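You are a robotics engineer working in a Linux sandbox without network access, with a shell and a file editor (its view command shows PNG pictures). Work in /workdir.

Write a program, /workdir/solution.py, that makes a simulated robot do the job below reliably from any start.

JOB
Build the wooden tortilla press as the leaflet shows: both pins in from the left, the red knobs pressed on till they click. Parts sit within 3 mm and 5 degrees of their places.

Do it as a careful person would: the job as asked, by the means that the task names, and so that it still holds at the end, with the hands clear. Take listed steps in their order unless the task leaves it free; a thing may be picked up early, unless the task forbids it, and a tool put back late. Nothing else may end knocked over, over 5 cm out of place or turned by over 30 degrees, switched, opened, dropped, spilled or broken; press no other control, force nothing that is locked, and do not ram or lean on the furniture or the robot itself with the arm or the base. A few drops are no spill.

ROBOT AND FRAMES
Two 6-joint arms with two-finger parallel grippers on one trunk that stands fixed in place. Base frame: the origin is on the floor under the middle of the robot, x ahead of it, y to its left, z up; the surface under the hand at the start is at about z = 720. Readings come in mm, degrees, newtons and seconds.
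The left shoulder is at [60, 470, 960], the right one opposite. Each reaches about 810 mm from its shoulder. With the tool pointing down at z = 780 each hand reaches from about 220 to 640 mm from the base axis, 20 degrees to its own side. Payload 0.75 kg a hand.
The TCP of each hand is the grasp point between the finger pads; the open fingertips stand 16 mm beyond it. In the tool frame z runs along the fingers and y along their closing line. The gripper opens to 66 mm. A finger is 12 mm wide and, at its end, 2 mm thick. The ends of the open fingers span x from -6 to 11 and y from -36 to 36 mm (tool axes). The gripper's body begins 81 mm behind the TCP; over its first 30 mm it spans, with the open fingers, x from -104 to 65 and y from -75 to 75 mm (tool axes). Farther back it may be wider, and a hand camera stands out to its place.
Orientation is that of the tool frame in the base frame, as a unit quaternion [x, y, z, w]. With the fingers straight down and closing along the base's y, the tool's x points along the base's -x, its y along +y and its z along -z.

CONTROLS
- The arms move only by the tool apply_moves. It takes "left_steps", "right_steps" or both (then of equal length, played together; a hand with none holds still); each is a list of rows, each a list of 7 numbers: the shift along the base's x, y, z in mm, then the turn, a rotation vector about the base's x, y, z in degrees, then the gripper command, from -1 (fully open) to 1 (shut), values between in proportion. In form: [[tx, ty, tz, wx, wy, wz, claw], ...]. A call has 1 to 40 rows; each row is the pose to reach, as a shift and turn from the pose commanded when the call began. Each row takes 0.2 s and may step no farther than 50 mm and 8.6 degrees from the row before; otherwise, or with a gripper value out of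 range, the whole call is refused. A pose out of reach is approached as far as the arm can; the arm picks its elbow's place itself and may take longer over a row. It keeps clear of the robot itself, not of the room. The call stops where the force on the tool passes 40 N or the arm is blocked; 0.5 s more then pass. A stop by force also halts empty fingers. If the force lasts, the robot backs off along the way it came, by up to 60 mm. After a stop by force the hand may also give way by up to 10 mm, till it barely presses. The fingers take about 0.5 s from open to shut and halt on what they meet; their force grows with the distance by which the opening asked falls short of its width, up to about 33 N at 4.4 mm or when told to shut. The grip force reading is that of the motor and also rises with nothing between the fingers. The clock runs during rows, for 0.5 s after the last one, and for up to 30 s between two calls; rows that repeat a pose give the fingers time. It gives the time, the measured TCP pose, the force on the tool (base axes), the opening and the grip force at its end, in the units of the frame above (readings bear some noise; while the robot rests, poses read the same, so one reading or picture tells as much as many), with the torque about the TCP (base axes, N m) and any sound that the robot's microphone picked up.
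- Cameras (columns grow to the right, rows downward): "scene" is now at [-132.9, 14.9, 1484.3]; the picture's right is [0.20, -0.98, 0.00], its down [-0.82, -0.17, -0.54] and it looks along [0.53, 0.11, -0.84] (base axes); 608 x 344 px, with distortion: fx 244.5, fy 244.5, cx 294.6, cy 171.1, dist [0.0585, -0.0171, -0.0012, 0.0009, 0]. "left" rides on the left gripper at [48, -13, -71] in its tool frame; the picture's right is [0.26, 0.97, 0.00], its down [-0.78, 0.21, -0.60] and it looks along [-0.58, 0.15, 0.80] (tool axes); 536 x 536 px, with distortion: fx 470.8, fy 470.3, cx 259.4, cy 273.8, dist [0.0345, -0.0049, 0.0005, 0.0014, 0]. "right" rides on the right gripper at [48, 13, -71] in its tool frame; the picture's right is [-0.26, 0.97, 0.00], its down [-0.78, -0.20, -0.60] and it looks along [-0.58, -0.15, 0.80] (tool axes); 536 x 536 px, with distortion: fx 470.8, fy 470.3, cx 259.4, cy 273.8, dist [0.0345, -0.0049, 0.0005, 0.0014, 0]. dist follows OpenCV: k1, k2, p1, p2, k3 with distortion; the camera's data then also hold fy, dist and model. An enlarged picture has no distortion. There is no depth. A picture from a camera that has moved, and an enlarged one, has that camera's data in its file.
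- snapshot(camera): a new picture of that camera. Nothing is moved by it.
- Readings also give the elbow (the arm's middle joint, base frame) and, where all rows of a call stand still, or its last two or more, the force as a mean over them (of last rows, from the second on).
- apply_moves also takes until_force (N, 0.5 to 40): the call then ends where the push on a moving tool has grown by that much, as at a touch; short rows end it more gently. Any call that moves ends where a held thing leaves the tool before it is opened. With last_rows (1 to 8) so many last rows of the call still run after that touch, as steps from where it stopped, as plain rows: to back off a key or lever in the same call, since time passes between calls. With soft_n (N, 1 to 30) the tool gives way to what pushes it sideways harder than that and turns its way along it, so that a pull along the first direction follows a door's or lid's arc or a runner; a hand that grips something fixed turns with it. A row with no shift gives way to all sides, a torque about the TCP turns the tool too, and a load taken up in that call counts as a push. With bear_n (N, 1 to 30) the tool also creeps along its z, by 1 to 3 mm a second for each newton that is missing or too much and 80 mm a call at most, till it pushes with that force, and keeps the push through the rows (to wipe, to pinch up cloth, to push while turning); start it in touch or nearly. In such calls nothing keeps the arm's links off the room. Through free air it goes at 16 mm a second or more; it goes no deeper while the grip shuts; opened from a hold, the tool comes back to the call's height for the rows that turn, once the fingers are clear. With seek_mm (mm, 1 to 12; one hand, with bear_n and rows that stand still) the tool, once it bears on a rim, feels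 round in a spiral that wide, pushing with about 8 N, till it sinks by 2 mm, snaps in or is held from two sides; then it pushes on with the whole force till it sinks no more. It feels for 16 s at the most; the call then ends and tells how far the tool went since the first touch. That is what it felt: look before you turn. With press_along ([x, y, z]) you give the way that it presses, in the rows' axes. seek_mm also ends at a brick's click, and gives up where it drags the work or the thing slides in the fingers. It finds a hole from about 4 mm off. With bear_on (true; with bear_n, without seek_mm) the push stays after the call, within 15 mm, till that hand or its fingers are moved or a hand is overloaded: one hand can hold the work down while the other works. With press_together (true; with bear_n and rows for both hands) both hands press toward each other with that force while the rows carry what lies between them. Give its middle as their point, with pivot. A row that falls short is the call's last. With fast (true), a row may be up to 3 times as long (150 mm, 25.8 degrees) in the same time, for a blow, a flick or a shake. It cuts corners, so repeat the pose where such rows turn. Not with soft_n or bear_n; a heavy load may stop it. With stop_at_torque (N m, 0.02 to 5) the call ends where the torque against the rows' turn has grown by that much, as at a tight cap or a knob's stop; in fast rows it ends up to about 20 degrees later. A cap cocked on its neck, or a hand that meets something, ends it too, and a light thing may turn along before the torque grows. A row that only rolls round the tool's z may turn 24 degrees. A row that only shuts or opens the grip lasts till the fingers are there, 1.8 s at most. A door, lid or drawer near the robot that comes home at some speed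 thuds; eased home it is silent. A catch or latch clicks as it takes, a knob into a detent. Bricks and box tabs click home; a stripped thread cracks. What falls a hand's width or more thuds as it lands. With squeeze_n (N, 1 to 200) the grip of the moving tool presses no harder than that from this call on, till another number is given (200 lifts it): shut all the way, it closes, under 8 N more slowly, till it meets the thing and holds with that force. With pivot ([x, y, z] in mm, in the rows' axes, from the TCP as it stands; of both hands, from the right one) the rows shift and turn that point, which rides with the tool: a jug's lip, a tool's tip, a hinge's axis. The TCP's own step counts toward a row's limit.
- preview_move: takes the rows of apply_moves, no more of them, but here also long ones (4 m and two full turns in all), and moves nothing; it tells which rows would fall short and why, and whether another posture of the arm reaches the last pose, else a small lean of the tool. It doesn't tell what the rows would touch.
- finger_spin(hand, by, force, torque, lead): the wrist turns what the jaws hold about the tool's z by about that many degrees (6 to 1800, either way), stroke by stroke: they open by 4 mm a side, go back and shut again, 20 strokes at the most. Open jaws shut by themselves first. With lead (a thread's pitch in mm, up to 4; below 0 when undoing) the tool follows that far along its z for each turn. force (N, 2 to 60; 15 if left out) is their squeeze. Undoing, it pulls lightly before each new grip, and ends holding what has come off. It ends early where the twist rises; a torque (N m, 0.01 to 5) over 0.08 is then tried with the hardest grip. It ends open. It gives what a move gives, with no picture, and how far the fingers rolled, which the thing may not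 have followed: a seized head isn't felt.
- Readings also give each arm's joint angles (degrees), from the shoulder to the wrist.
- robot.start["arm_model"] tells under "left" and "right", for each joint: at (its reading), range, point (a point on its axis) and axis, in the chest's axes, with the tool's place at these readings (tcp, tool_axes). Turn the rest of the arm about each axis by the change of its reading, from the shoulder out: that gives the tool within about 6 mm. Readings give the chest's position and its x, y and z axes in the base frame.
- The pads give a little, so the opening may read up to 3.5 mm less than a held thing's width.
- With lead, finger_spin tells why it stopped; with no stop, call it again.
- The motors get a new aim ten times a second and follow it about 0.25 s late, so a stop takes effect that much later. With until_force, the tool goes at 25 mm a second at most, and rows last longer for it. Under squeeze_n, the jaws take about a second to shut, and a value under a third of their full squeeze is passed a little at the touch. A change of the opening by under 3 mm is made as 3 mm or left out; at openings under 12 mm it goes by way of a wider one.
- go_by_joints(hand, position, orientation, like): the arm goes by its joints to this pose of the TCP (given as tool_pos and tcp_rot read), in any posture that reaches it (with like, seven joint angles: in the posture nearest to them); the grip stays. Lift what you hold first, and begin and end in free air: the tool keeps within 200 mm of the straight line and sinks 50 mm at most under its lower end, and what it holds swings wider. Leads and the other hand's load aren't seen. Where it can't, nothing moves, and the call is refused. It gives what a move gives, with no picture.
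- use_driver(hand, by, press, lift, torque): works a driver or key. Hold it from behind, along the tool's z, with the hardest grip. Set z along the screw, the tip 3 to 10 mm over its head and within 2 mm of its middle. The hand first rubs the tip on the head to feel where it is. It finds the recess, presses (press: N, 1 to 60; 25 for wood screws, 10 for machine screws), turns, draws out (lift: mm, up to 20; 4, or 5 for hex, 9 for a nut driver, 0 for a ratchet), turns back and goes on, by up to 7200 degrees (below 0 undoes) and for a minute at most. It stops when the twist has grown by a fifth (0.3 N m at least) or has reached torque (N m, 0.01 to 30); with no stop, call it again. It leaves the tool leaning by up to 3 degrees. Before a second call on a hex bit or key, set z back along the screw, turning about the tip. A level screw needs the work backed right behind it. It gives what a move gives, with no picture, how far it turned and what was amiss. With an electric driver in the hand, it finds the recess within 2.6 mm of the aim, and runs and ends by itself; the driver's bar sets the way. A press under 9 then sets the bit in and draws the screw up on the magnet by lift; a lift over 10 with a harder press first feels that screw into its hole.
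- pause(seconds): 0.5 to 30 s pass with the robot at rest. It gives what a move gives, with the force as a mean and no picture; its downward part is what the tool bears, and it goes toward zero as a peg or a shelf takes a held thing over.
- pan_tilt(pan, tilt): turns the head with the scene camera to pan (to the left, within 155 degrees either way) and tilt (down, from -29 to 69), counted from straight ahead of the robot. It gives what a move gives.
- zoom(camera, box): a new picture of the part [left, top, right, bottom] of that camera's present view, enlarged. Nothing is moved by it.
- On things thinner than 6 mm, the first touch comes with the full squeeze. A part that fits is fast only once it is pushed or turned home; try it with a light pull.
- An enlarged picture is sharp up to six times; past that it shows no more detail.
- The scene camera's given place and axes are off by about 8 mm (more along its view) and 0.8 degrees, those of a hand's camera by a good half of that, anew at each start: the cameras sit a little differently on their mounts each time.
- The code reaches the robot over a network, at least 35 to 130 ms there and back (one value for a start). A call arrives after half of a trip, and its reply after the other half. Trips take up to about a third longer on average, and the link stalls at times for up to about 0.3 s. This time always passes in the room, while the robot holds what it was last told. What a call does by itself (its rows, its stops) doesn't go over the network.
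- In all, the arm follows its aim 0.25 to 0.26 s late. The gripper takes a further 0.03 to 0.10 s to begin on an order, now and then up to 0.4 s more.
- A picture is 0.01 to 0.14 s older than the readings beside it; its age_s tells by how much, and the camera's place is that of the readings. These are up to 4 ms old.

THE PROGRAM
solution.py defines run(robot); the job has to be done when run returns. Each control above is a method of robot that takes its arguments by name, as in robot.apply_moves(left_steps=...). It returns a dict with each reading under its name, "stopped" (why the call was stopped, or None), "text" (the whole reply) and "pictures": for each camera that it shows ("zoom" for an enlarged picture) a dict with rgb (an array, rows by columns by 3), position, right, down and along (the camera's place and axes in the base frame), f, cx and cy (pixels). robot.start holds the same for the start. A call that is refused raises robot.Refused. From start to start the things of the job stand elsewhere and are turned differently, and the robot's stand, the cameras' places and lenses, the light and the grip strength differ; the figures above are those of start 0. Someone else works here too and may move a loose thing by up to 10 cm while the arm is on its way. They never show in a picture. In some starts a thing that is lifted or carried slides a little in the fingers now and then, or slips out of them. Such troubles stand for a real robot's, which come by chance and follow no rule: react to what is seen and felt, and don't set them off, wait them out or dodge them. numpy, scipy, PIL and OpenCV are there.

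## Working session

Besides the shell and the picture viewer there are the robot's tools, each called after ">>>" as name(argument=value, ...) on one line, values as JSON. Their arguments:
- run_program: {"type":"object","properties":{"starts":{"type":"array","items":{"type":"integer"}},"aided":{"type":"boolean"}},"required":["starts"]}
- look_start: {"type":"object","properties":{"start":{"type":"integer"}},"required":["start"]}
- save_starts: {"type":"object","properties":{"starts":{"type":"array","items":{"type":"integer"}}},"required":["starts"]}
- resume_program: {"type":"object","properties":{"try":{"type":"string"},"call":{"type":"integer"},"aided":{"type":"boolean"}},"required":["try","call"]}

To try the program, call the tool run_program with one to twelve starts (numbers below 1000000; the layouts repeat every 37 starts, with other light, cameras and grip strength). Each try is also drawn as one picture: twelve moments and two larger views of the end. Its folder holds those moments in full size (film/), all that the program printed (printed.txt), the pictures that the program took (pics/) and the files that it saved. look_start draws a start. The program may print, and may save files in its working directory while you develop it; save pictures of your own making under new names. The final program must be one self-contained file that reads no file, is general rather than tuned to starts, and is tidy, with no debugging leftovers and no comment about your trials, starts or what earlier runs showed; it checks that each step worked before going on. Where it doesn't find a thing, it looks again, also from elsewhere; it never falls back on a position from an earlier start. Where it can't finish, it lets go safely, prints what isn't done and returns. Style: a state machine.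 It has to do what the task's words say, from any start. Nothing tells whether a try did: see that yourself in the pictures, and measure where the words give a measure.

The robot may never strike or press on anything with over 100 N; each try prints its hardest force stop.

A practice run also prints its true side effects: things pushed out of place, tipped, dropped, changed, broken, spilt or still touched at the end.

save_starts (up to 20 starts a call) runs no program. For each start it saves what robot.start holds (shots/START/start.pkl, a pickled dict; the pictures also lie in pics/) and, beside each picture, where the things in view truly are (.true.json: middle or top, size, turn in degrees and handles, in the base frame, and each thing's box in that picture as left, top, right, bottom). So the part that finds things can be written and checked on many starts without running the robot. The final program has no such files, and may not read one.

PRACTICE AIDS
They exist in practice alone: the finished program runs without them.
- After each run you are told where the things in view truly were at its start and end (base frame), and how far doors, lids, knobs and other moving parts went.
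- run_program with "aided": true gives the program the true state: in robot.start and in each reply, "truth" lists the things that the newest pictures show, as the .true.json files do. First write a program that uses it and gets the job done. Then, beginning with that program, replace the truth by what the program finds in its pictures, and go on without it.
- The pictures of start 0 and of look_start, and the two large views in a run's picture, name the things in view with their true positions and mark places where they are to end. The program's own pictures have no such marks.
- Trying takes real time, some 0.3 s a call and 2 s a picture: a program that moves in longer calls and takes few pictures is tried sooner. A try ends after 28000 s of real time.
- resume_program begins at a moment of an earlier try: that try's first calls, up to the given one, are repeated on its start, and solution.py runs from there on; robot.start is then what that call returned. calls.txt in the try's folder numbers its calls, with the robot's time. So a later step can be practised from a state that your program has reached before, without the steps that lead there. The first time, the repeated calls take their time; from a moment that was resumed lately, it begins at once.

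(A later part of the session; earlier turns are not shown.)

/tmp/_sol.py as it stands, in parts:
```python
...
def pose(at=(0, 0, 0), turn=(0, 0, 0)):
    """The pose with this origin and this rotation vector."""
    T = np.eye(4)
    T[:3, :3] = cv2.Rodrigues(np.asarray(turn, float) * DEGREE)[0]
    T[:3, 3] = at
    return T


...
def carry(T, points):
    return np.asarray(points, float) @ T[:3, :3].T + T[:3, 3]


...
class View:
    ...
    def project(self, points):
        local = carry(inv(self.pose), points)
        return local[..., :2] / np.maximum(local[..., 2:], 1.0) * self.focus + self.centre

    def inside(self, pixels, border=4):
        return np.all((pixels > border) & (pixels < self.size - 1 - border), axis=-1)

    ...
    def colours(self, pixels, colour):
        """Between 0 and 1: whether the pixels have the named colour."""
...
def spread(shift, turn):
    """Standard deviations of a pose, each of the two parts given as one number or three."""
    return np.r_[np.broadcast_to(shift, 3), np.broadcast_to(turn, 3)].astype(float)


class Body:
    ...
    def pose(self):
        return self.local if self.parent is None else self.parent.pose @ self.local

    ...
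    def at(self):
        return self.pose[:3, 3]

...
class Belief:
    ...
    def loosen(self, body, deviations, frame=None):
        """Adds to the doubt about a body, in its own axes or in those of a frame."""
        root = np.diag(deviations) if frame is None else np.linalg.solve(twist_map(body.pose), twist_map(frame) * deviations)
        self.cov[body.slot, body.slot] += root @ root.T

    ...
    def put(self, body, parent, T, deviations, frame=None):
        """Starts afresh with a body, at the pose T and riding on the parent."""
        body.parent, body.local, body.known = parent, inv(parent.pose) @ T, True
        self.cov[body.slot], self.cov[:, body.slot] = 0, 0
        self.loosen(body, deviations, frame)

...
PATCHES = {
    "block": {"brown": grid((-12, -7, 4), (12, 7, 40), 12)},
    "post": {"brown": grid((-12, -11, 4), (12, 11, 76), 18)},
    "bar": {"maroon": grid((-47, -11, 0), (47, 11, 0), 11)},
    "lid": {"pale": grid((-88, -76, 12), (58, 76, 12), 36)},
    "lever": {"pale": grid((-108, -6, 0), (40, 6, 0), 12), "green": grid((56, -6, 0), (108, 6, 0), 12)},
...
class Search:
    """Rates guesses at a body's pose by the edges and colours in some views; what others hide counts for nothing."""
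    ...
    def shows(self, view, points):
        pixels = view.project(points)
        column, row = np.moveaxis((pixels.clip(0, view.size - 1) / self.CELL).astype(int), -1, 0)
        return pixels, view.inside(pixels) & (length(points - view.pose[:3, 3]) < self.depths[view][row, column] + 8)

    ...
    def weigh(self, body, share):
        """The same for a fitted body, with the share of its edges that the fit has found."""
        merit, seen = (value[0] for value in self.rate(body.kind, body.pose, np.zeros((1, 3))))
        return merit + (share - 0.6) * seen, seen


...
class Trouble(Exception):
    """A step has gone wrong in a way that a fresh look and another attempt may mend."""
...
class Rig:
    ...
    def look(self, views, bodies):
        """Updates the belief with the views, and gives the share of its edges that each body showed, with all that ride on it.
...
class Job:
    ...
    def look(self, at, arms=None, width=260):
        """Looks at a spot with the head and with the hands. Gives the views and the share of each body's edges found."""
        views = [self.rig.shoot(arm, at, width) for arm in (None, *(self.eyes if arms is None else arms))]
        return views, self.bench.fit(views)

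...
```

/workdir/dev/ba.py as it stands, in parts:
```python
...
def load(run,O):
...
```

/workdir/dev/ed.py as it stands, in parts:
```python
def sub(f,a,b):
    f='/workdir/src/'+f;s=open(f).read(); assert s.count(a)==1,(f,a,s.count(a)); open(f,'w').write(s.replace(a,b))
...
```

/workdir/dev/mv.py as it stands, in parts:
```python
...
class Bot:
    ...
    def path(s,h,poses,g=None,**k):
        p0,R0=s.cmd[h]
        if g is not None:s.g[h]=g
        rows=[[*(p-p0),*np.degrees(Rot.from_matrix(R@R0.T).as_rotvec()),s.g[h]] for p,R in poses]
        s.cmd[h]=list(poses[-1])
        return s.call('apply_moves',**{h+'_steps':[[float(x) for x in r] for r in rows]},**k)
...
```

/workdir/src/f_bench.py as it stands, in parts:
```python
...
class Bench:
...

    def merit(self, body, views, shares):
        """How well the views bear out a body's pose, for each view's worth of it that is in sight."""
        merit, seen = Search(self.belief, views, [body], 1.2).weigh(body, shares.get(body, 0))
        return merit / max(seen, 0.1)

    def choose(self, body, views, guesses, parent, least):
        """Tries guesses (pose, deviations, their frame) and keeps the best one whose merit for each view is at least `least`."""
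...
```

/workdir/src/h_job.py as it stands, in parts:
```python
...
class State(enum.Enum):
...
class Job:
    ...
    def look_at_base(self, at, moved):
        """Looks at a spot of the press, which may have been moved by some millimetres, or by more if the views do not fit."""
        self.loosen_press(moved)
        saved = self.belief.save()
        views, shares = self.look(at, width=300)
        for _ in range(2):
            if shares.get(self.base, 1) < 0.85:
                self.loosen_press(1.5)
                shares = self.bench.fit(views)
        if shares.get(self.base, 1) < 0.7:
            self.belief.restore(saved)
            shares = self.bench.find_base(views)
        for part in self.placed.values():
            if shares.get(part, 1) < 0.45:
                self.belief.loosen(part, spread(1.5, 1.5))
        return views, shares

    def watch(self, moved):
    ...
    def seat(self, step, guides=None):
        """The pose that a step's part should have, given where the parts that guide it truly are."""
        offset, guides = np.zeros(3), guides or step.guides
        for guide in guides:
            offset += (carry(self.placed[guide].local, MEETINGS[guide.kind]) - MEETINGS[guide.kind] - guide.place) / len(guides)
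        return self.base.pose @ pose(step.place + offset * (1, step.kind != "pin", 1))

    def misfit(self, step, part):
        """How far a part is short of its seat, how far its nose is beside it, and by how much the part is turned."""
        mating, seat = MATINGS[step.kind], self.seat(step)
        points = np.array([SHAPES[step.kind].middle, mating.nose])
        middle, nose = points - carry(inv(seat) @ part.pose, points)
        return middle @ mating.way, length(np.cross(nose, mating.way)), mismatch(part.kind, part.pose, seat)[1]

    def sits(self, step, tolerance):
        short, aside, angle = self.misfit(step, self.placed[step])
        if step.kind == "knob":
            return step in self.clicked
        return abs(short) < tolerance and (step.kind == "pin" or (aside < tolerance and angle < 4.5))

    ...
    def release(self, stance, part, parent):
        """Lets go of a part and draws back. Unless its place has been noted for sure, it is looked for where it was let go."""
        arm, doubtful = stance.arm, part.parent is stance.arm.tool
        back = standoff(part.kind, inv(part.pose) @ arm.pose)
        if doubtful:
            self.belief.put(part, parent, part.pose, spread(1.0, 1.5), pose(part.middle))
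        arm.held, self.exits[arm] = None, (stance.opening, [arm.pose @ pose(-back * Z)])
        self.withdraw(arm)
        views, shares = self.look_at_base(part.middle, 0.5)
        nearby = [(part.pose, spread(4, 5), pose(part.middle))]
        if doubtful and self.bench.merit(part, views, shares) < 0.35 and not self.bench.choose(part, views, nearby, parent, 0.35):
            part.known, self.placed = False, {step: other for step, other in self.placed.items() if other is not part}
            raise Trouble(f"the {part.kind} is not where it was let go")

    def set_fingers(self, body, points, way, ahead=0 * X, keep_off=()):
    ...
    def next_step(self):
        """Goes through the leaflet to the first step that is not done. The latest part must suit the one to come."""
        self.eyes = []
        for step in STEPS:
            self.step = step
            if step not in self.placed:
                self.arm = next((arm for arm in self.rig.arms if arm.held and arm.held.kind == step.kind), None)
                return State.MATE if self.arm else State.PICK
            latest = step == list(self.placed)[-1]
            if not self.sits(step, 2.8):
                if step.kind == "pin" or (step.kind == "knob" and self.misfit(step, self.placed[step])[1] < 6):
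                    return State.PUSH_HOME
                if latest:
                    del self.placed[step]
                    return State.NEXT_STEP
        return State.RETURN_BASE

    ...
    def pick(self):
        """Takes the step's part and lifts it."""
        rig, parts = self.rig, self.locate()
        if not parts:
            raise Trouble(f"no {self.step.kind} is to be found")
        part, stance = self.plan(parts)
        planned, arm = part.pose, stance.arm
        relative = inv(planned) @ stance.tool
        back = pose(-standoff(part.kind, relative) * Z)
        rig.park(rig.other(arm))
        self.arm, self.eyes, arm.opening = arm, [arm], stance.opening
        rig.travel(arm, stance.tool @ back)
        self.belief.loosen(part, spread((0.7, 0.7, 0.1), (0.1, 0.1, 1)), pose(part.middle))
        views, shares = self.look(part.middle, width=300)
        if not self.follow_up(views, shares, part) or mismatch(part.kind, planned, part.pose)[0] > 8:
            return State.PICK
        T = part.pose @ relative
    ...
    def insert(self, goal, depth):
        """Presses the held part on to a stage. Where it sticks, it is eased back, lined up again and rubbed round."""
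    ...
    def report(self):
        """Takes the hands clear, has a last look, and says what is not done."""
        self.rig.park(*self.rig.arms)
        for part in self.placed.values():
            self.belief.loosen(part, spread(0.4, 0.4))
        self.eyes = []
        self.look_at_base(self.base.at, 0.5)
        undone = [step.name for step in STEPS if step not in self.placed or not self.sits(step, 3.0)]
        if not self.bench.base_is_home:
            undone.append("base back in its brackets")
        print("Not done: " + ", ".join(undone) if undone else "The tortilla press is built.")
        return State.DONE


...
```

```bash
cd /workdir; cat src/e_robot.py
```

```text
# ------------------------------------------------------------------------------------------------ clearance

MARGINS = {"knuckle": 3, "left": 7, "right": 7, "forearm": 10, "leaflet": 15, "shirt": 10, "platform": 2}


class Cluster:
    """Several posed shapes as one set of points and solids, for measuring clearances. Rough models get a margin."""

    def __init__(self, pieces):
        solids = [np.c_[normals @ T[:3, :3].T, -bounds - MARGINS.get(kind, 0) - normals @ T[:3, :3].T @ T[:3, 3]]
                  for kind, T in pieces for normals, bounds, *_ in SHAPES[kind].solids]
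        planes = np.array([np.resize(solid, (max(map(len, solids)), 4)) for solid in solids], np.float32)
        self.normals, self.offsets = planes[..., :3].transpose(1, 0, 2), planes[..., 3].T[..., None]
        self.points = np.vstack([carry(T, SHAPES[kind].skin) for kind, T in pieces]).astype(np.float32)
        self.margins = np.concatenate([np.full(len(SHAPES[kind].skin), MARGINS.get(kind, 0), np.float32) for kind, _ in pieces])
        self.low, self.high = self.points.min(axis=0) - 45, self.points.max(axis=0) + 45

    def distance(self, other, T):
        points = carry(T, other.points).astype(np.float32)
        close = np.all((points > self.low) & (points < self.high), axis=1)
        if not close.any():
            return 30.0
        points, margins = points[close], other.margins[close]
        middle, half = (points.max(axis=0) + points.min(axis=0)) / 2, np.ptp(points, axis=0) / 2
        near = (self.normals @ middle - np.abs(self.normals) @ half + self.offsets[..., 0]).max(axis=0) < 40
        gaps = (self.normals[:, near] @ points.T + self.offsets[:, near]).max(axis=0) - margins
        return float(gaps.min(initial=30.0))

    def clearance(self, other, T):
        """The gap, up to 30 mm, to another cluster that stands at the pose T."""
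        return min(self.distance(other, T), other.distance(self, inv(T)))


# ------------------------------------------------------------------------------------------------ the robot

class Trouble(Exception):
    """A step has gone wrong in a way that a fresh look and another attempt may mend."""


WANDER = spread(0.8, 0.3)
PARK = {name: shifted(pointing(0, 0), (330, 470 * side, 990)) for name, side in SIDES.items()}


def reported_pose(reply, name):
    T = pose(reply[name + "_tool_pos"])
    T[:3, :3] = Rotation.from_quat(reply[name + "_tcp_rot"]).as_matrix()
    return T


def jaw_poses(gap):
    return [pose(gap / 2 * Y), np.diag([1.0, -1, 1, 1]) @ pose(gap / 2 * Y)]


def hand_pieces(name, gap):
    return [(name, np.eye(4)), *((kind, T) for kind in ("finger", "knuckle") for T in jaw_poses(gap))]


@functools.cache
def empty_hand(name, gap):
    return Cluster(hand_pieces(name, gap))


class Arm:
    """One arm: where it truly is, and the commands that bring its soft, sticky joints to given angles."""

    # For each joint: by how much the command must usually lead it to move it down or up, and its N m for each degree.
    LEAD = np.array([[-0.17, 0.15], [-2.3, -0.2], [-0.65, 0.2], [-0.2, 0.15], [-0.35, 0.15], [-0.15, 0.15]])
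    LEAD_RANGE = np.array([[1.0], [2.6], [1.9], [1.6], [1.6], [1.6]])
    STIFFNESS = np.array([3.25, 3.25, 3.4, 1.2, 1.2, 0.5])

    def __init__(self, name, belief, start):
        self.name, self.side, self.belief = name, SIDES[name], belief
        self.linkage = belief.add(Linkage(self.side), Linkage.SPREAD)
        self.tool = belief.add(Body(name, self.linkage), WANDER)
        mount = inv(reported_pose(start, name)) @ picture_pose(start["pictures"][name])
        self.camera = belief.add(Body(None, self.tool, mount), spread(3.5, 0.35))
        self.sighted = False
        self.fingers = [belief.add(Body("finger", self.tool)) for _ in range(2)]
        self.knuckles = [belief.add(Body("knuckle", finger)) for finger in self.fingers]
        self.forearm = belief.add(Body("forearm", self.tool))
        self.linkage.q = np.delete(start[name + "_joint angles"], 2)
        self.aim, self.opening, self.held, self.grasp = reported_pose(start, name), WIDE_OPEN, None, None
        self.lead, self.lead_doubt = self.LEAD.copy(), np.zeros((6, 2, 2))
        self.command, self.sense = self.q, np.zeros(6, int)
        self.unsettle(1.0)
        self.read(start)

    @property
    def q(self):
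        return self.linkage.q

    @property
    def pose(self):
        return self.tool.pose

    def read(self, reply):
        """Takes in new readings. The part of the error that the joints do not explain changes as the hand travels."""
        angles, reported = np.delete(reply[self.name + "_joint angles"], 2), reported_pose(reply, self.name)
        rounded, weights = forward(self.side, angles), np.array([0.6, 0.6, 0.6, 0.7, 0.7, 0.7])
        miss = np.r_[reported[:3, 3] - rounded[:3, 3], turn_of(reported @ inv(rounded))] * weights
        J = jacobian(self.side, angles, reported[:3, 3]) * weights[:, None]
        before, self.linkage.q = self.pose, angles + np.linalg.solve(J.T @ J + np.eye(6), J.T @ miss)
        distance, angle = apart(before, self.pose)
        if distance + angle > 0.5:
            self.belief.fade(self.tool, np.exp(-(distance + 3 * angle + 4) / 500), WANDER)
            self.unsettle((distance + 3 * angle) / 400)
        self.gap, self.force = reply[self.name + "_finger_gap"], np.array(reply[self.name + "_contact_force"])
        for finger, T in zip(self.fingers, jaw_poses(self.gap)):
            finger.local = T
        frames, _, tool = links(self.side, self.q)
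        self.forearm.local = inv(tool) @ frames[3]

    def pose_at(self, q):
        return self.linkage.solve(q)[0] @ self.tool.local

    def joints_for(self, T, like=None, rounds=3):
        """The readings at which the tool truly has the pose T, or None."""
        error = inv(forward(self.side, self.q)) @ self.pose
        for turn in range(rounds):
            q = inverse(self.side, T @ inv(error), like)
            if q is None:
                return None
            if turn < rounds - 1:
                error = inv(forward(self.side, q)) @ self.pose_at(q)
        return q if np.all((q > JOINT_LOW + 2) & (q < JOINT_HIGH - 2)) else None

    def strain(self, T):
        """How awkward a tool pose is: near full stretch, near a straight wrist or near a joint's limit."""
        q = self.joints_for(T, rounds=2) if T[2, 2] < 0 and wrist_reach(self.side, T) < 615 else None
        if q is None or q[2] < 31 or q[4] < 14:
            return np.inf
        margins = np.minimum(q - JOINT_LOW, JOINT_HIGH - q)
        if margins.min() < 4.5:
            return np.inf
        return np.sum(np.clip([(66 - q[2]) / 15, (40 - q[4]) / 15, *(25 - margins) / 12], 0, None) ** 2) + (q[3] / 120) ** 2 + (q[5] / 150) ** 2

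    def hand(self):
        """The gripper with its load, in the tool's axes."""
        load = [(self.held.kind, self.held.local)] if self.held else []
        return Cluster(hand_pieces(self.name, max(self.gap, self.opening)) + load)

    def line(self, *poses, step=12.0):
        """Joint angles, one set a row, along straight lines through the poses."""
        path, here = [self.q], self.pose
        for T in poses:
            distance, angle = apart(here, T)
            count = int(max(distance / step, angle * 4 / step)) + 1
            for k in range(1, count + 1):
                path.append(self.joints_for(blend(here, T, k / count), path[-1]))
                if path[-1] is None:
                    raise Trouble(f"the {self.name} arm cannot reach along its line")
            here = T
        return path[1:]

    def swing(self, start, goal, step=32.0):
        """Joint angles, one set a row, of an even swing that starts and ends gently."""
        probes = [forward(self.side, start + share * (goal - start)) for share in np.linspace(0, 1, 7)]
        pace = max(max(distance / step, angle * 5 / step) for distance, angle in map(apart, probes, probes[1:]))
        count = int(7.5 * pace) + 1
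        shares = np.arange(1, count + 1) / count
        return [start + (share - np.sin(2 * np.pi * share) / (9 * np.pi)) * (goal - start) for share in shares]

    def correction(self, T, nose, slack):
        """A short path that brings `nose`, a point in the tool's axes, to its place at the pose T.

        The wrist's joints move in jerks, so they stay where they are unless they are off by more than `slack`.
        """
        goal = self.joints_for(T, self.q)
        if goal is None:
            raise Trouble(f"a pose is out of the {self.name} arm's reach")
        goal[3:] = np.where(np.abs(goal - self.q)[3:] > slack, goal[3:], self.q[3:])
        for _ in range(2):
            point = carry(self.pose_at(goal), nose)
            J = jacobian(self.side, goal, point)[:3, :3]
            goal[:3] += np.linalg.solve(J, carry(T, nose) - point)
        goal[:3] = np.where(np.abs(goal - self.q)[:3] * length(J.T) > 0.3, goal[:3], self.q[:3])
        count = int(apart(self.pose, self.pose_at(goal))[0] / 4) + 1
        return [self.q + (goal - self.q) * (k + 1) / count for k in range(count)]

    def circling(self, nose, way, radius):
        """A path that takes the nose round its present place, across `way`, in a spiral that widens and narrows again."""
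        steer = np.linalg.inv(jacobian(self.side, self.q, carry(self.pose, nose))[:3, :3])
        across = unit(np.cross(way, X if abs(way[0]) < 0.7 else Y))
        return [self.q + np.r_[steer @ carry(pose(turn=way * 36 * k), across) * radius * min(k / 14, 1, (30 - k) / 5), 0, 0, 0]
                for k in range(1, 31)]

    def commands(self, path, nose=FINGERTIP, force=0 * Z):
        """The commanded poses for a path along which the nose exerts a force.

        A joint that moves is led by its friction, after its slack is taken up.
        """
        commands, last, self.sense = [], self.q, np.zeros(6, int)
        torques = force @ jacobian(self.side, self.q, carry(self.pose, nose))[:3] / DEGREE / 1000
        middle, half = self.lead.mean(axis=1) + torques / self.STIFFNESS, (self.lead[:, 1] - self.lead[:, 0]) / 2
        for q in path:
            self.sense = np.where(np.abs(q - last) > 0.005, np.sign(q - last), self.sense).astype(int)
            if not commands:
                commands.append(last + middle + 0.8 * self.sense * half)
            commands.append(q + middle + self.sense * half)
            last = q
        self.command = commands[-1]
        return [forward(self.side, np.clip(q, JOINT_LOW, JOINT_HIGH)) for q in commands]

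    def unsettle(self, share):
        """The joints' leads change with the posture and the load."""
        self.lead_doubt += np.array([0.06, 0.6, 0.4, 0.08, 0.15, 0.05])[:, None, None] ** 2 * min(share, 1) * [[1, 0.5], [0.5, 1]]

    def learn(self):
        """After a move in free air, each joint that moved has stopped where its lead just fails to move it on."""
        for joint in np.flatnonzero(self.sense):
            way, doubt = int(self.sense[joint] > 0), self.lead_doubt[joint]
            gain = doubt[way] / (doubt[way, way] + (0.08, 0.12, 0.14, 0.25, 0.25, 0.25)[joint] ** 2)
            surprise, most = self.command[joint] - self.q[joint] - self.lead[joint, way], (0.5, 1.5, 1.0, 1.2, 1.2, 1.2)[joint]
            self.lead[joint] += gain * np.clip(surprise, -most, most)
            self.lead[joint].sort()
            doubt -= np.outer(gain, doubt[way])
        self.lead = np.clip(self.lead, self.LEAD - self.LEAD_RANGE, self.LEAD + self.LEAD_RANGE)
        self.unsettle(0.01)

    def rows(self, poses):
        claw = float(np.clip(1 - 2 * self.opening / WIDE_OPEN, -1, 1))
        rows = [[*map(float, T[:3, 3] - self.aim[:3, 3]), *map(float, turn_of(T @ inv(self.aim))), claw] for T in poses]
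        self.aim = poses[-1]
        return rows


class Rig:
    """The robot with its belief about the room: moving, looking, and keeping the two in step."""

    def __init__(self, robot):
        self.robot, self.belief = robot, Belief()
        self.room = Body()
        self.eye = self.belief.add(Body(None, self.room), spread(8, 0.6))
        self.belief.add(Body("platform", self.room))
        self.arms = [Arm(name, self.belief, robot.start) for name in SIDES]
        self.left, self.right = self.arms
        self.lenses = {name: {key: picture[key] for key in ("f", "cx", "cy", "dist")} | {"size": picture["rgb"].shape[1::-1]}
                       for name, picture in robot.start["pictures"].items()}
        self.heard = ""

    def call(self, name, **arguments):
        reply = getattr(self.robot, name)(**arguments)
        if "left_tool_pos" in reply:
            for arm in self.arms:
                arm.read(reply)
        self.heard += reply["text"]
        return reply

    def anchor(self):
        """Makes the commanded poses known ones, which hold the arms where they are."""
        for arm in self.arms:
            q = np.clip(arm.q + arm.lead.mean(axis=1), JOINT_LOW, JOINT_HIGH)
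            arm.aim, arm.sense = forward(arm.side, q), np.zeros(6, int)
            try:
                self.call("go_by_joints", hand=arm.name, position=arm.aim[:3, 3].tolist(), like=np.insert(q, 2, 0).tolist(),
                          orientation=Rotation.from_matrix(arm.aim[:3, :3]).as_quat().tolist())
            except self.robot.Refused:
                arm.aim = forward(arm.side, arm.q)  # A call that was stopped leaves the command about there.

    def send(self, plans):
        """Plays commanded poses, a list for each arm, in rows that keep to the limits. False if they were cut short."""
        count = max(map(len, plans.values()))
        rows, last = {arm: [] for arm in plans}, {arm: arm.aim for arm in plans}
        for k in range(count):
            goal = {arm: poses[min(k, len(poses) - 1)] for arm, poses in plans.items()}
            parts = 1 + int(max(max(distance / 48, angle / 8.3) for distance, angle in (apart(last[arm], goal[arm]) for arm in plans)))
            for arm in plans:
                rows[arm] += [blend(last[arm], goal[arm], (part + 1) / parts) for part in range(parts)]
            last = goal
        for first in range(0, max(map(len, rows.values())), 40):
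            reply = self.call("apply_moves", **{arm.name + "_steps": arm.rows(rows[arm][first:first + 40]) for arm in plans})
            if reply["stopped"] or "out of reach" in reply["text"]:
                self.anchor()
                return False
        return True

    def move(self, paths, pushes=None):
        """Moves arms along their paths of joint angles. `pushes` gives nose and force for those that are in touch."""
        pushes = pushes or {}
        done = self.send({arm: (poses := arm.commands(path, *pushes.get(arm, ()))) + poses[-1:] for arm, path in paths.items()})
        for arm in paths:
            if done and arm not in pushes:
                arm.learn()
        return done

    def grip(self, arm, opening):
        """Opens or shuts the jaws while the arm holds still."""
        arm.opening = opening
        self.move({arm: [arm.q] * 2})

    def follow(self, arm, *poses, step=12.0):
        """Moves the tool through free air along straight lines."""
        if not self.move({arm: arm.line(*poses, step=step)}):
            raise Trouble(f"the {arm.name} hand met something")

    def settle(self, arm, T, nose=FINGERTIP, tolerance=1.0, way=0 * Z, free=True):
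        """Brings a point of the tool to its place at the pose T; errors along `way` count less. If not free, it may be in touch."""
        if apart(arm.pose, T)[0] > 12:
            self.follow(arm, T)
        for turn in range(9 if free else 3):
            miss, slack = carry(T, nose) - carry(arm.pose, nose), (0.3 + 0.3 * tolerance) * (1 + turn / 3)
            path = arm.correction(T, nose, slack)
            if length(miss - 0.7 * (miss @ way) * way) < tolerance * (1 + turn / 8) and np.all(path[-1][3:] == arm.q[3:]):
                break
            if not self.move({arm: path}, None if free else {arm: ()}):
                raise Trouble(f"the {arm.name} hand met something")

    def press(self, goals, first, most, tolerance=0.8):
        """Brings noses to their places against resistance; `goals` gives each arm's pose, nose and way.

        The force added rises from `first` to `most` newtons as needed. Gives the distance that is still lacking.
        """
        forces, behind = dict.fromkeys(goals, first), goals
        while True:
            done = self.move({arm: arm.correction(T, nose, 1.5) for arm, (T, nose, _) in behind.items()},
                             {arm: (nose, forces[arm] * way) for arm, (_, nose, way) in behind.items()})
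            lacking = {arm: (carry(T, nose) - carry(arm.pose, nose)) @ way for arm, (T, nose, way) in goals.items()}
            behind = {arm: goal for arm, goal in goals.items() if lacking[arm] > tolerance}
            if not done or not behind or any(forces[arm] >= most for arm in behind):
                return max(lacking.values())
            for arm in behind:
                forces[arm] = min(most, forces[arm] + np.clip(0.8 * lacking[arm], 1, 4) / len(goals))

    def other(self, arm):
        return self.right if arm is self.left else self.left

    def clutter(self, without, more=(), but=None):
        """The solids, less one and less all that ride on the bodies `without`, and further pairs of kind and pose."""
        return Cluster([*((body.kind, body.pose) for body in self.belief.solids([but]) if not any(map(body.rides_on, without))), *more])

    def route(self, arm, goal):
        """A path to the joint angles `goal` that stays clear of everything, over higher ground if need be."""
        hand, clutter, ends, best = arm.hand(), self.clutter([arm.tool]), (arm.q, goal), (-np.inf, None)
        poses = [arm.pose_at(q) for q in ends]
        room = [clutter.clearance(hand, T) for T in poses]
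        for lifts in ((0, 0), (40, 0), (0, 40), (40, 40), (90, 40), (40, 90), (90, 90), (160, 160), (240, 240)):
            stops = [ends[0], *(self.raised(arm, q, T, lift) for q, T, lift in zip(ends, poses, lifts) if lift), ends[1]]
            path = [q for a, b in zip(stops, stops[1:]) for q in arm.swing(a, b)]
            spare = np.inf
            for a, b in zip([arm.q] + path, path):
                for T in (arm.pose_at((a + b) / 2), arm.pose_at(b)):
                    need = min(20, *(gap + 0.15 * apart(T, end)[0] - 1 for gap, end in zip(room, poses)))
                    spare = min(spare, clutter.clearance(hand, T) - need)
                if spare < min(best[0], 0):
                    break
            if spare >= 0:
                return path
            best = max(best, (spare, path), key=lambda option: option[0])
        if best[0] < -15:
            raise Trouble(f"the {arm.name} hand has no clear way")
        return best[1]

    @staticmethod
    def raised(arm, q, T, lift):
        """The joint angles for a pose higher up, drawn toward the shoulder as far as the reach demands."""
        inward = unit((shoulder(arm.side) - T[:3, 3]) * (1, 1, 0))
        for back in range(0, 200, 10):
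            above = shifted(T, lift * Z + back * inward)
            if wrist_reach(arm.side, above) < 590 and (joints := arm.joints_for(above, q, 2)) is not None:
                return joints
        return q

    def travel(self, arm, T):
        """Takes the tool to a pose by a clear route."""
        goal = arm.joints_for(T)
        if goal is None:
            raise Trouble(f"a pose is out of the {arm.name} arm's reach")
        if not self.move({arm: self.route(arm, goal)}):
            raise Trouble(f"the {arm.name} hand met something on its way")

    def park(self, *arms):
        """Takes hands to their places at the sides. One that is hemmed in tries again when the other has gone."""
        for turn, arm in enumerate([*arms, *arms[:-1]]):
            try:
                if apart(arm.pose, PARK[arm.name])[0] > 40:
                    self.travel(arm, PARK[arm.name])
            except Trouble:
                if turn >= len(arms) - 1:
                    raise

    def turn_head(self, pan, tilt):
        self.call("pan_tilt", pan=pan, tilt=tilt)
        picture = self.call("zoom", camera="scene", box=[0, 0, *self.lenses["scene"]["size"]])["pictures"]["zoom"]
        self.belief.put(self.eye, self.room, picture_pose(picture), spread(8, 0.6))

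    def shoot(self, arm=None, at=None, width=np.inf):
        """A view of an arm's camera, or of the head's, enlarged till it is about `width` mm high round a point."""
        name, camera = (arm.name, arm.camera) if arm else ("scene", self.eye)
        lens = self.lenses[name]
        size = np.array(lens["size"], float)
        box, middle = size, size / 2
        if at is not None:
            local = carry(inv(camera.pose), at)
            box = size * np.clip(width * lens["f"] / local[2] / size[1], 1 / 6, 1)
            slope = local[:2] / local[2]
            middle = slope * (1 + lens["dist"][0] * slope @ slope) * lens["f"] + (lens["cx"], lens["cy"])
            middle = np.clip(middle, box / 2, size - box / 2)
        reply = self.call("zoom", camera=name, box=np.r_[middle - box / 2, middle + box / 2].round(1).tolist())
        view = View(reply["pictures"]["zoom"], camera)
        view.pose = camera.pose
        return view

    def look(self, views, bodies):
        """Updates the belief with the views, and gives the share of its edges that each body showed, with all that ride on it.

        Bodies that are not where they should be are left out of the update; those out of sight are not listed.
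        """
        saved, shares = self.belief.save(), {}
        bodies = [body for body in bodies if body.known]
        for _ in range(3):
            found = self.belief.fit(views, bodies) if bodies else {}
            for body in bodies:
                counts = np.array([result for (_, other), result in found.items() if other.rides_on(body)]).reshape(-1, 2)
                if counts[:, 0].sum() >= 15:
                    shares[body] = float(np.average(counts[:, 1], weights=counts[:, 0]))
            missing = [body for body in bodies if shares.get(body, 1) < 0.25]
            if not missing:
                break
            bodies = [body for body in bodies if body not in missing]
            self.belief.restore(saved)
        return shares

    def fit_camera_mount(self, arm, view):
        """Finds how the camera sits on the hand, from the open fingers in its view."""
        saved = self.belief.save()
        for step in (1.5, 0.7, 0.3):
            search, shifts = Search(self.belief, [view], self.belief.bodies, step), step * grid((-9,) * 3, (9,) * 3, 1)
            merit = sum(search.rate("finger", finger.pose, shifts)[0] for finger in arm.fingers) - (length(shifts) / 40) ** 2
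            arm.camera.local = shifted(arm.camera.local, -shifts[merit.argmax()] @ arm.pose[:3, :3])
            view.pose = arm.camera.pose
        found = self.belief.fit([view], arm.fingers, [0])
        if len(found) == 2 and min(share for _, share in found.values()) > 0.6:
            return True
        self.belief.restore(saved)
        view.pose = arm.camera.pose
        return False

    def vantage(self, arm, at, sight, distance, keep_off=()):
        """A free and easy tool pose from which the camera has a point in the clear part of its view, about along `sight`.

        `keep_off` lists further pairs of kind and pose to stay clear of.
        """
        axis, options = unit(np.array([0, -0.15, 1])), []
        for heading, lean, roll in itertools.product(range(0, 360, 30), (10, 25, 40), range(0, 360, 30)):
            rotation = pointing(heading, lean, roll)
            camera = rotation @ arm.camera.local
            miss = np.arccos(np.clip(camera[:3, :3] @ axis @ unit(np.array(sight, float)), -1, 1)) / DEGREE
            if miss < 40:
                T = shifted(rotation, at - carry(camera, axis * distance))
                options.append((arm.strain(T) + (miss / 12) ** 2 + apart(T, arm.pose)[1] / 90, T))
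        hand, clutter = arm.hand(), self.clutter([arm.tool], keep_off)
        for cost, T in sorted(options, key=lambda option: option[0]):
            if cost < np.inf and clutter.clearance(hand, T) > 22:
                return T
        return None
```

```bash
cd /workdir; nproc; cat > dev/t_insp.py <<'EOF'
import sol,sys; sys.modules['sol']=sol
from sol import *
from multiprocessing import Pool
def one(f):
    job,views,bodies,a,k,truth=pickle.load(open(f,'rb'))
    if not job.placed: return []
    v=views[0]
    if not v.inside(v.project(job.base.at[None]),60)[0]: return []
    shares=job.rig.look(views,bodies)
    out=[]
    for step,p in job.placed.items():
        S=Search(job.belief,views,[p],1.2)
        m,seen=S.weigh(p,shares.get(p,0))
        col=[]
        for colour,patch in PATCHES[p.kind].items():
            n=g=0
            for w in views:
                px,sh=S.shows(w,carry(p.pose,patch)); n+=sh.mean(); g+=np.mean(sh*w.colours(px,colour))
            col.append((n,g/max(n,1e-6)))
        out.append((f.split('/')[-3][9:],int(f[-12:-8]),step.name,shares.get(p,-1),m/max(seen,.1),seen,len(views),col))
    return out
if __name__=='__main__':
    fs=[]
    for d in sorted(glob.glob('/workdir/runs/030_*')):
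        l=sorted(glob.glob(d+'/st/look*.pkl'))
        fs+=l[::4] if not d.endswith('start11') else l[::2]
    print(len(fs))
    with Pool(int(sys.argv[1])) as p: R=sum(p.map(one,fs,4),[])
    pickle.dump(R,open('/tmp/insp.pkl','wb'))
EOF
cd dev; time OMP_NUM_THREADS=1 OPENBLAS_NUM_THREADS=1 timeout 570 python3 t_insp.py $(nproc)
```

```text
2
597
real	5m27.675s
user	10m38.830s
sys	0m5.052s
```

```bash
cd /workdir; python3 - <<'EOF'
import pickle,numpy as np
np.set_printoptions(precision=2,suppress=True,linewidth=170)
R=pickle.load(open('/tmp/insp.pkl','rb'))
import collections
G=collections.defaultdict(list)
for st,n,name,share,m,seen,nv,col in R:
    key=name if not (st=='11' and name=='lever' and n>512) else 'GONE lever'
    if seen>0.3: G[key].append((share,m,min([c[1] for c in col if c[0]>0.3] or [1])))
for k,v in G.items():
    v=np.array(v); print('%-18s %4d'%(k,len(v)),'share',np.percentile(v[:,0],[0,1,5,50,100]),'merit',np.percentile(v[:,1],[0,1,5,50,100]),'col',np.percentile(v[:,2],[0,1,5,50,100]))
for st,n,name,share,m,seen,nv,col in R:
    if seen>0.3 and m<0.3 and 'pin' not in name and 'knob' not in name and not (st=='11' and name=='lever'): print(st,n,name,'%.2f %.2f %.2f'%(share,m,seen),nv,np.array(col).tolist().__repr__()[:0],np.array(col).ravel())
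EOF
```

```text
right hinge block   241 share [0.63 0.81 0.87 0.95 1.  ] merit [0.42 0.55 0.73 0.93 1.22] col [0.61 0.78 0.88 1.   1.  ]
right lever post    329 share [0.68 0.77 0.84 0.93 1.  ] merit [0.35 0.58 0.79 0.97 1.27] col [0.67 0.72 0.8  1.   1.  ]
left lever post     316 share [0.5  0.66 0.8  0.91 1.  ] merit [0.18 0.6  0.8  0.94 1.16] col [0.71 0.85 0.92 1.   1.  ]
lid                 312 share [0.71 0.8  0.82 0.9  0.99] merit [0.8  0.84 0.92 1.03 1.37] col [0.87 0.91 0.95 1.   1.  ]
left hinge block    225 share [0.55 0.68 0.79 0.92 1.  ] merit [0.55 0.62 0.71 0.93 1.18] col [0.7  0.78 0.84 0.99 1.  ]
pressure bar        171 share [0.61 0.67 0.76 0.95 1.  ] merit [0.21 0.22 0.31 0.89 1.23] col [0.   0.03 0.35 1.   1.  ]
hinge pin           131 share [0.69 0.71 0.74 0.8  0.92] merit [0.77 0.87 0.93 1.16 1.44] col [0.82 0.86 0.88 0.93 1.  ]
hinge knob          217 share [0.48 0.7  0.85 0.9  0.97] merit [0.2  0.71 0.78 0.96 1.25] col [0.86 0.96 1.   1.   1.  ]
lever               242 share [0.48 0.55 0.68 0.85 1.  ] merit [0.45 0.57 0.76 0.99 1.31] col [0.5 0.5 0.5 0.8 1. ]
lever pin           136 share [0.5  0.51 0.55 0.79 0.9 ] merit [-0.03  0.05  0.41  1.14  1.54] col [0.67 0.7  0.74 0.93 1.  ]
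lever knob          183 share [0.6  0.62 0.73 0.91 0.95] merit [-0.03  0.43  0.76  1.06  1.31] col [0.57 0.94 1.   1.   1.  ]
GONE lever           21 share [0.44 0.44 0.47 0.53 0.77] merit [-0.49 -0.48 -0.45 -0.37  0.08] col [0.  0.  0.  0.  0.2]
0 667 left lever post 0.50 0.18 1.45 2  [1.15 0.91]
0 682 pressure bar 0.74 0.28 0.31 2  [0.33 0.33]
11 672 left lever post 0.50 0.25 1.53 2  [1.1  0.97]
18 573 pressure bar 0.95 0.30 0.34 3  [0.33 0.  ]
2 691 pressure bar 1.00 0.26 0.31 2  [0.33 0.02]
5 615 pressure bar 1.00 0.22 0.33 3  [0.33 0.03]
5 1020 pressure bar 1.00 0.26 0.31 2  [0.27 0.02]
5 1081 pressure bar 1.00 0.28 0.31 2  [0.27 0.03]
5 1108 pressure bar 1.00 0.21 0.31 2  [0.3  0.02]
5 1128 pressure bar 0.96 0.23 0.32 2  [0.27 0.02]
5 1141 pressure bar 0.96 0.21 0.33 2  [0.3  0.04]
```

```bash
cd /workdir; cat dev/ed.py; python3 - <<'EOF'
import sys; sys.path.insert(0,'dev')
from ed import *
f='src/h_job.py'
sub(f,'''        for part in self.placed.values():
            if shares.get(part, 1) < 0.45:
                self.belief.loosen(part, spread(1.5, 1.5))
        return views, shares
''','''        pinned = {guide for step in self.placed if step.kind == "pin" for guide in step.guides}
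        for step, part in self.placed.items():
            if shares.get(part, 1) < 0.45:
                self.belief.loosen(part, spread(1.5, 1.5))
            loose = step.kind not in ("pin", "knob") and step not in pinned
            if loose and shares.get(part, 1) < 0.6 and self.bench.merit(part, views, shares, 1) < -0.1:
                self.find_nearby(part, views)
        return views, shares

    def find_nearby(self, part, views):
        """Looks for a part close to where it was put. If it is not there, its step is to be done again."""
        if not self.bench.choose(part, views, [(part.pose, spread(4, 5), pose(part.middle))], part.parent, 0.35):
            part.known, self.placed = False, {step: other for step, other in self.placed.items() if other is not part}
            raise Trouble(f"the {part.kind} is not where it was put")
''')
sub(f,'''        nearby = [(part.pose, spread(4, 5), pose(part.middle))]
        if doubtful and self.bench.merit(part, views, shares) < 0.35 and not self.bench.choose(part, views, nearby, parent, 0.35):
            part.known, self.placed = False, {step: other for step, other in self.placed.items() if other is not part}
            raise Trouble(f"the {part.kind} is not where it was let go")
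''','''        if doubtful and self.bench.merit(part, views, shares) < 0.35:
            self.find_nearby(part, views)
''')
sub(f,'''        offset, guides = np.zeros(3), guides or step.guides
''','''        offset, guides = np.zeros(3), [guide for guide in guides or step.guides if guide in self.placed]
''')
sub(f,'''    def sits(self, step, tolerance):
        short, aside, angle = self.misfit(step, self.placed[step])
''','''    def sits(self, step, part, tolerance):
        short, aside, angle = self.misfit(step, part)
''')
sub(f,"if not self.sits(step, 2.8):","if not self.sits(step, self.placed[step], 2.8):")
sub(f,"not self.sits(step, 3.0)]","not self.sits(step, self.placed[step], 3.0)]")
sub(f,'''            raise Trouble(f"no {self.step.kind} is to be found")
''','''            raise Trouble(f"no {self.step.kind} is to be found")
        if parts[0].parent is self.base and self.step.kind != "pin" and self.sits(self.step, parts[0], 2):
            self.placed[self.step] = parts[0]
            return State.NEXT_STEP
''')
f='src/f_bench.py'
sub(f,'''    def merit(self, body, views, shares):
        """How well the views bear out a body's pose, for each view's worth of it that is in sight."""
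        merit, seen = Search(self.belief, views, [body], 1.2).weigh(body, shares.get(body, 0))
        return merit / max(seen, 0.1)
''','''    def merit(self, body, views, shares, sight=0.1):
        """How well the views bear out a body's pose, for each view's worth of it that they show, counting at least `sight`."""
        merit, seen = Search(self.belief, views, [body], 1.2).weigh(body, shares.get(body, 0))
        return merit / max(seen, sight)
''')
EOF
grep -n "sits(" src/*.py dev/x4.py; cat > dev/t_gone.py <<'EOF'
import sol,sys; sys.modules['sol']=sol
from sol import *
for f in sorted(glob.glob('/workdir/runs/030_start11/st/look*.pkl')):
    n=int(f[-12:-8])
    if not 500<n<560: continue
    job,views,bodies,a,k,truth=pickle.load(open(f,'rb'))
    sh=job.rig.look(views,bodies); p=job.placed.get(LEVER)
    if p: print(n,'%.2f %.2f'%(sh.get(p,1),job.bench.merit(p,views,sh,1)))
EOF
cd dev; python3 t_gone.py
```

```text
def sub(f,a,b):
    f='/workdir/src/'+f;s=open(f).read(); assert s.count(a)==1,(f,a,s.count(a)); open(f,'w').write(s.replace(a,b))
def cut(f,a,b,new):
    f='/workdir/src/'+f;s=open(f).read(); assert s.count(a)==1,(f,a,s.count(a)); i=s.index(a); j=s.index(b,i) if b else len(s); open(f,'w').write(s[:i]+new+s[j:])
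src/h_job.py:239:    def sits(self, step, tolerance):
src/h_job.py:420:            if not self.sits(step, 2.8):
src/h_job.py:770:        undone = [step.name for step in STEPS if step not in self.placed or not self.sits(step, 3.0)]Traceback (most recent call last):
  File "<stdin>", line 4, in <module>
  File "/workdir/dev/ed.py", line 2, in sub
    f='/workdir/src/'+f;s=open(f).read(); assert s.count(a)==1,(f,a,s.count(a)); open(f,'w').write(s.replace(a,b))
                          ~~~~^^^
FileNotFoundError: [Errno 2] No such file or directory: '/workdir/src/src/h_job.py'
Traceback (most recent call last):
  File "/workdir/dev/t_gone.py", line 8, in <module>
    if p: print(n,'%.2f %.2f'%(sh.get(p,1),job.bench.merit(p,views,sh,1)))
                                           ~~~~~~~~~~~~~~~^^^^^^^^^^^^^^
TypeError: Bench.merit() takes 4 positional arguments but 5 were given
```

```bash
cd /workdir; python3 - <<'EOF'
import sys; sys.path.insert(0,'dev')
from ed import *
f='h_job.py'
sub(f,'''        for part in self.placed.values():
            if shares.get(part, 1) < 0.45:
                self.belief.loosen(part, spread(1.5, 1.5))
        return views, shares
''','''        pinned = {guide for step in self.placed if step.kind == "pin" for guide in step.guides}
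        for step, part in self.placed.items():
            if shares.get(part, 1) < 0.45:
                self.belief.loosen(part, spread(1.5, 1.5))
            loose = step.kind not in ("pin", "knob") and step not in pinned
            if loose and shares.get(part, 1) < 0.6 and self.bench.merit(part, views, shares, 1) < -0.1:
                self.find_nearby(part, views)
        return views, shares

    def find_nearby(self, part, views):
        """Looks for a part close to where it was put. If it is not there, its step is to be done again."""
        if not self.bench.choose(part, views, [(part.pose, spread(4, 5), pose(part.middle))], part.parent, 0.35):
            part.known, self.placed = False, {step: other for step, other in self.placed.items() if other is not part}
            raise Trouble(f"the {part.kind} is not where it was put")
''')
sub(f,'''        nearby = [(part.pose, spread(4, 5), pose(part.middle))]
        if doubtful and self.bench.merit(part, views, shares) < 0.35 and not self.bench.choose(part, views, nearby, parent, 0.35):
            part.known, self.placed = False, {step: other for step, other in self.placed.items() if other is not part}
            raise Trouble(f"the {part.kind} is not where it was let go")
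''','''        if doubtful and self.bench.merit(part, views, shares) < 0.35:
            self.find_nearby(part, views)
''')
sub(f,'''        offset, guides = np.zeros(3), guides or step.guides
''','''        offset, guides = np.zeros(3), [guide for guide in guides or step.guides if guide in self.placed]
''')
sub(f,'''    def sits(self, step, tolerance):
        short, aside, angle = self.misfit(step, self.placed[step])
''','''    def sits(self, step, part, tolerance):
        short, aside, angle = self.misfit(step, part)
''')
sub(f,"if not self.sits(step, 2.8):","if not self.sits(step, self.placed[step], 2.8):")
sub(f,"not self.sits(step, 3.0)]","not self.sits(step, self.placed[step], 3.0)]")
sub(f,'''            raise Trouble(f"no {self.step.kind} is to be found")
''','''            raise Trouble(f"no {self.step.kind} is to be found")
        if parts[0].parent is self.base and self.step.kind != "pin" and self.sits(self.step, parts[0], 2):
            self.placed[self.step] = parts[0]
            return State.NEXT_STEP
''')
f='f_bench.py'
sub(f,'''    def merit(self, body, views, shares):
        """How well the views bear out a body's pose, for each view's worth of it that is in sight."""
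        merit, seen = Search(self.belief, views, [body], 1.2).weigh(body, shares.get(body, 0))
        return merit / max(seen, 0.1)
''','''    def merit(self, body, views, shares, sight=0.1):
        """How well the views bear out a body's pose, for each view's worth of it that they show, counting at least `sight`."""
        merit, seen = Search(self.belief, views, [body], 1.2).weigh(body, shares.get(body, 0))
        return merit / max(seen, sight)
''')
EOF
cd dev; python3 t_gone.py; cd ..; python3 dev/undef.py | grep -v "unused local"; sed -n 140,348p src/c_vision.py
```

```text
504 0.72 0.81
508 0.63 0.33
511 0.71 0.37
518 0.10 -0.61
518 0.10 -0.64
522 0.51 -0.36
531 0.48 -0.34
536 0.53 -0.20
543 0.53 -0.21
551 0.48 -0.36
557 0.51 -0.44
557 0.51 -0.39
used once: ['knuckles']
attr? self STIFFNESS 1018
    def motion(self, size):
        """The twist that each of the filter's errors gives this frame."""
        G = np.zeros((6, size)) if self.parent is None else self.parent.motion(size)
        if self.slot is not None:
            G[:, self.slot] = twist_map(self.pose)
        return G

    def nudge(self, by):
        self.local = self.local @ pose(by[:3], by[3:])

    @property
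    def middle(self):
        return carry(self.pose, SHAPES[self.kind].middle)

    @property
    def root(self):
        return self if self.parent is None else self.parent.root

    def rides_on(self, other):
        return self is other or (self.parent is not None and self.parent.rides_on(other))


class Linkage(Body):
    """The tool's pose by an arm's joints, whose errors are the joints' offsets, their sag and the shoulder's place."""

    errors = 12
    SPREAD = np.array([1.5, 1.5, 1.5, 2.2, 2.2, 2.2, 0.8, 0.8, 0.8, 2, 2, 2])

    def __init__(self, side):
        super().__init__()
        self.side, self.local, self.q, self.cached = side, np.zeros(12), np.zeros(6), (None, None)

    def solve(self, q):
        """The true tool pose at these readings, and its twist for each error."""
        frames, axes, tool = links(self.side, q)
        loads = np.cross(tool[:3, 3] - frames[:, :3, 3], -Z)
        bends = np.zeros((6, 9))
        bends[:, :6] = np.eye(6)
        bends[[1, 2, 4], [6, 7, 8]] = np.sum(loads * axes, axis=1)[[1, 2, 4]] / (500, 300, 150)
        frames, axes, tool = links(self.side, q + bends @ self.local[:9])
        twists = np.vstack([np.cross(frames[:, :3, 3], axes).T, axes.T]) * DEGREE
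        return shifted(tool, self.local[9:]), np.hstack([twists @ bends, np.eye(6, 3)])

    def solved(self):
        key = self.q.tobytes() + self.local.tobytes()
        if key != self.cached[0]:
            self.cached = (key, self.solve(self.q))
        return self.cached[1]

    @property
    def pose(self):
        return self.solved()[0]

    def motion(self, size):
        G = np.zeros((6, size))
        G[:, self.slot] = self.solved()[1]
        return G

    def nudge(self, by):
        self.local = self.local + by


class Belief:
    """A Kalman filter over the errors of all bodies, updated with the edges found in pictures."""

    def __init__(self):
        self.bodies, self.cov = [], np.zeros((0, 0))

    def add(self, body, deviations=None):
        self.bodies.append(body)
        if deviations is not None:
            body.slot = slice(len(self.cov), len(self.cov) + body.errors)
            self.cov = np.pad(self.cov, (0, body.errors))
            self.loosen(body, deviations)
        return body

    def loosen(self, body, deviations, frame=None):
        """Adds to the doubt about a body, in its own axes or in those of a frame."""
        root = np.diag(deviations) if frame is None else np.linalg.solve(twist_map(body.pose), twist_map(frame) * deviations)
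        self.cov[body.slot, body.slot] += root @ root.T

    def fade(self, body, share, deviations):
        """Keeps only a share of what is known about an error that wanders about zero."""
        body.local = blend(np.eye(4), body.local, share)
        self.cov[body.slot] *= share
        self.cov[:, body.slot] *= share
        self.loosen(body, deviations * np.sqrt(1 - share**2))

    def put(self, body, parent, T, deviations, frame=None):
        """Starts afresh with a body, at the pose T and riding on the parent."""
        body.parent, body.local, body.known = parent, inv(parent.pose) @ T, True
        self.cov[body.slot], self.cov[:, body.slot] = 0, 0
        self.loosen(body, deviations, frame)

    def save(self):
        return [(body.parent, body.local, body.known) for body in self.bodies], self.cov.copy()

    def restore(self, saved):
        for body, state in zip(self.bodies, saved[0]):
            body.parent, body.local, body.known = state
        self.cov = saved[1].copy()

    def doubt(self, body, other, point):
        """Covariance of the shift (mm) of a point of a body, and of its turn (degrees), against another body."""
        G = np.linalg.solve(twist_map(pose(point)), body.motion(len(self.cov)) - other.motion(len(self.cov)))
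        return G @ self.cov @ G.T

    def solids(self, without=()):
        return [body for body in self.bodies if body.kind and body.known and body not in without]

    def hidden(self, view, points):
        """Which points other bodies hide in a view. The robot's parts are modelled roughly and get a margin."""
        hidden = np.zeros(len(points), bool)
        for body in self.solids():
            back = inv(body.pose)
            margin = {"finger": 1.0, "knuckle": 1.5, "left": 3.0, "right": 3.0, "forearm": 5.0}.get(body.kind, 0.0)
            eye = carry(back, view.pose[:3, 3])
            if not margin or SHAPES[body.kind].gap(eye[None]) > margin:
                hidden |= SHAPES[body.kind].hides(eye, carry(back, points), margin)
        return hidden

    def visible(self, view, bodies):
        """For each body the indices of the edge samples that the view should show."""
        facing = {}
        for body in bodies:
            if body.kind == "finger" and body.parent is not view.camera.parent:
                continue
            points, chosen = SHAPES[body.kind].contour(carry(inv(body.pose), view.pose[:3, 3]))
            points = carry(body.pose, points)
            chosen = np.flatnonzero(chosen & view.inside(view.project(points)) & (carry(inv(view.pose), points)[:, 2] > 30))
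            facing[body] = (chosen, points[chosen])
        if not facing:
            return {}
        hidden = self.hidden(view, np.vstack([points for _, points in facing.values()]))
        hidden = dict(zip(facing, np.split(hidden, np.cumsum([len(chosen) for chosen, _ in facing.values()])[:-1])))
        shown = {body: chosen if body.kind == "finger" else chosen[~hidden[body]] for body, (chosen, _) in facing.items()}
        return {body: chosen for body, chosen in shown.items() if len(chosen) >= 6}

    @staticmethod
    def samples(view, body, chosen):
        shape, T = SHAPES[body.kind], body.pose
        points = carry(T, shape.contour(carry(inv(T), view.pose[:3, 3]))[0][chosen])
        return points, view.project(points), view.normals(points, shape.tangents[chosen] @ T[:3, :3].T)

    def rough_alignment(self, view, shown, scope):
        """A coarse match of the whole picture; what rides in a hand or is much in doubt is matched by itself."""
        groups, motions = {}, {}
        for body in shown:
            leader = body
            while leader.parent is not None and (leader.slot is None or np.diag(self.cov)[leader.slot].max() < 2):
                leader = leader.parent
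            if body.kind != "finger":
                groups.setdefault(leader, []).append(body)
        for group in groups.values():
            points, _, normals = map(np.vstack, zip(*(self.samples(view, body, shown[body]) for body in group)))
            doubt = self.doubt(max(group, key=lambda body: len(shown[body])), view.camera, points.mean(axis=0))
            motions.update(dict.fromkeys(group, view.align(points, normals, scope**2 * doubt + np.diag(spread(0.6, 0.2) ** 2))))
        return motions

    def evidence(self, view, body, chosen, reach, motion=None):
        """The information that a view holds on a body's twist against the camera, and the share of edges found."""
        points, pixels, normals = self.samples(view, body, chosen)
        shape, middle = SHAPES[body.kind], points.mean(axis=0)
        start = pixels if motion is None else view.project(carry(motion, points))
        offsets, trust = view.edges(start, normals, shape.ridges[chosen], reach)
        scale = view.scale(middle)
        noise = np.hypot(0.6, 0.15 * scale)
        weights = trust / (1 + (offsets / max(reach / 3, noise)) ** 2) ** 2 * min(1.0, shape.step * scale / 4) / noise**2
        slopes = view.slopes(points, normals)
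        information = slopes.T @ (slopes * weights[:, None])
        pull = slopes.T @ (weights * (offsets + np.sum((start - pixels) * normals, axis=1)))
        # However many samples there are, the model and the lens allow only so much precision.
        floor = twist_map(pose(middle)) * spread(0.12, 0.12 / DEGREE / max(length(points - middle).mean(), 5))
        temper = np.linalg.inv(np.eye(6) + information @ floor @ floor.T)
        return temper @ information, temper @ pull, np.mean(trust * (np.abs(offsets) < 1.2 * noise + 0.4))

    def fit(self, views, bodies, scopes=(1.0,)):
        """Fits all errors to the views, after coarse matches within these shares of the doubt.

        Gives, for each view and body, the count of samples and the share of them that was found.
        """
        size = len(self.cov)
        prior, moved = np.linalg.inv(self.cov), np.zeros(size)
        shown, found = {}, {}
        for turn, reach in enumerate((4, 5, 4) * len(scopes) + (3, 2.5, 2, 2)):
            information, pull, found = prior.copy(), -prior @ moved, {}
            scope = scopes[turn // 3] if turn % 3 == 0 and turn // 3 < len(scopes) else 0
            for view in views:
                view.pose = view.camera.pose
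                if turn == 0 or turn % 3 == 1:
                    shown[view] = self.visible(view, bodies)
                motions = self.rough_alignment(view, shown[view], scope) if scope else {}
                for body, chosen in shown[view].items():
                    local, drive, share = self.evidence(view, body, chosen, reach, motions.get(body))
                    G = body.motion(size) - view.camera.motion(size)
                    information += G.T @ local @ G
                    pull += G.T @ drive
                    found[view, body] = (len(chosen), share)
            step = np.linalg.solve(information, pull)
            moved += step
            for body in self.bodies:
                if body.slot is not None:
                    body.nudge(step[body.slot])
        cov = np.linalg.inv(information)
        self.cov = (cov + cov.T) / 2
        for view in views:
            view.pose = view.camera.pose
        return found
```

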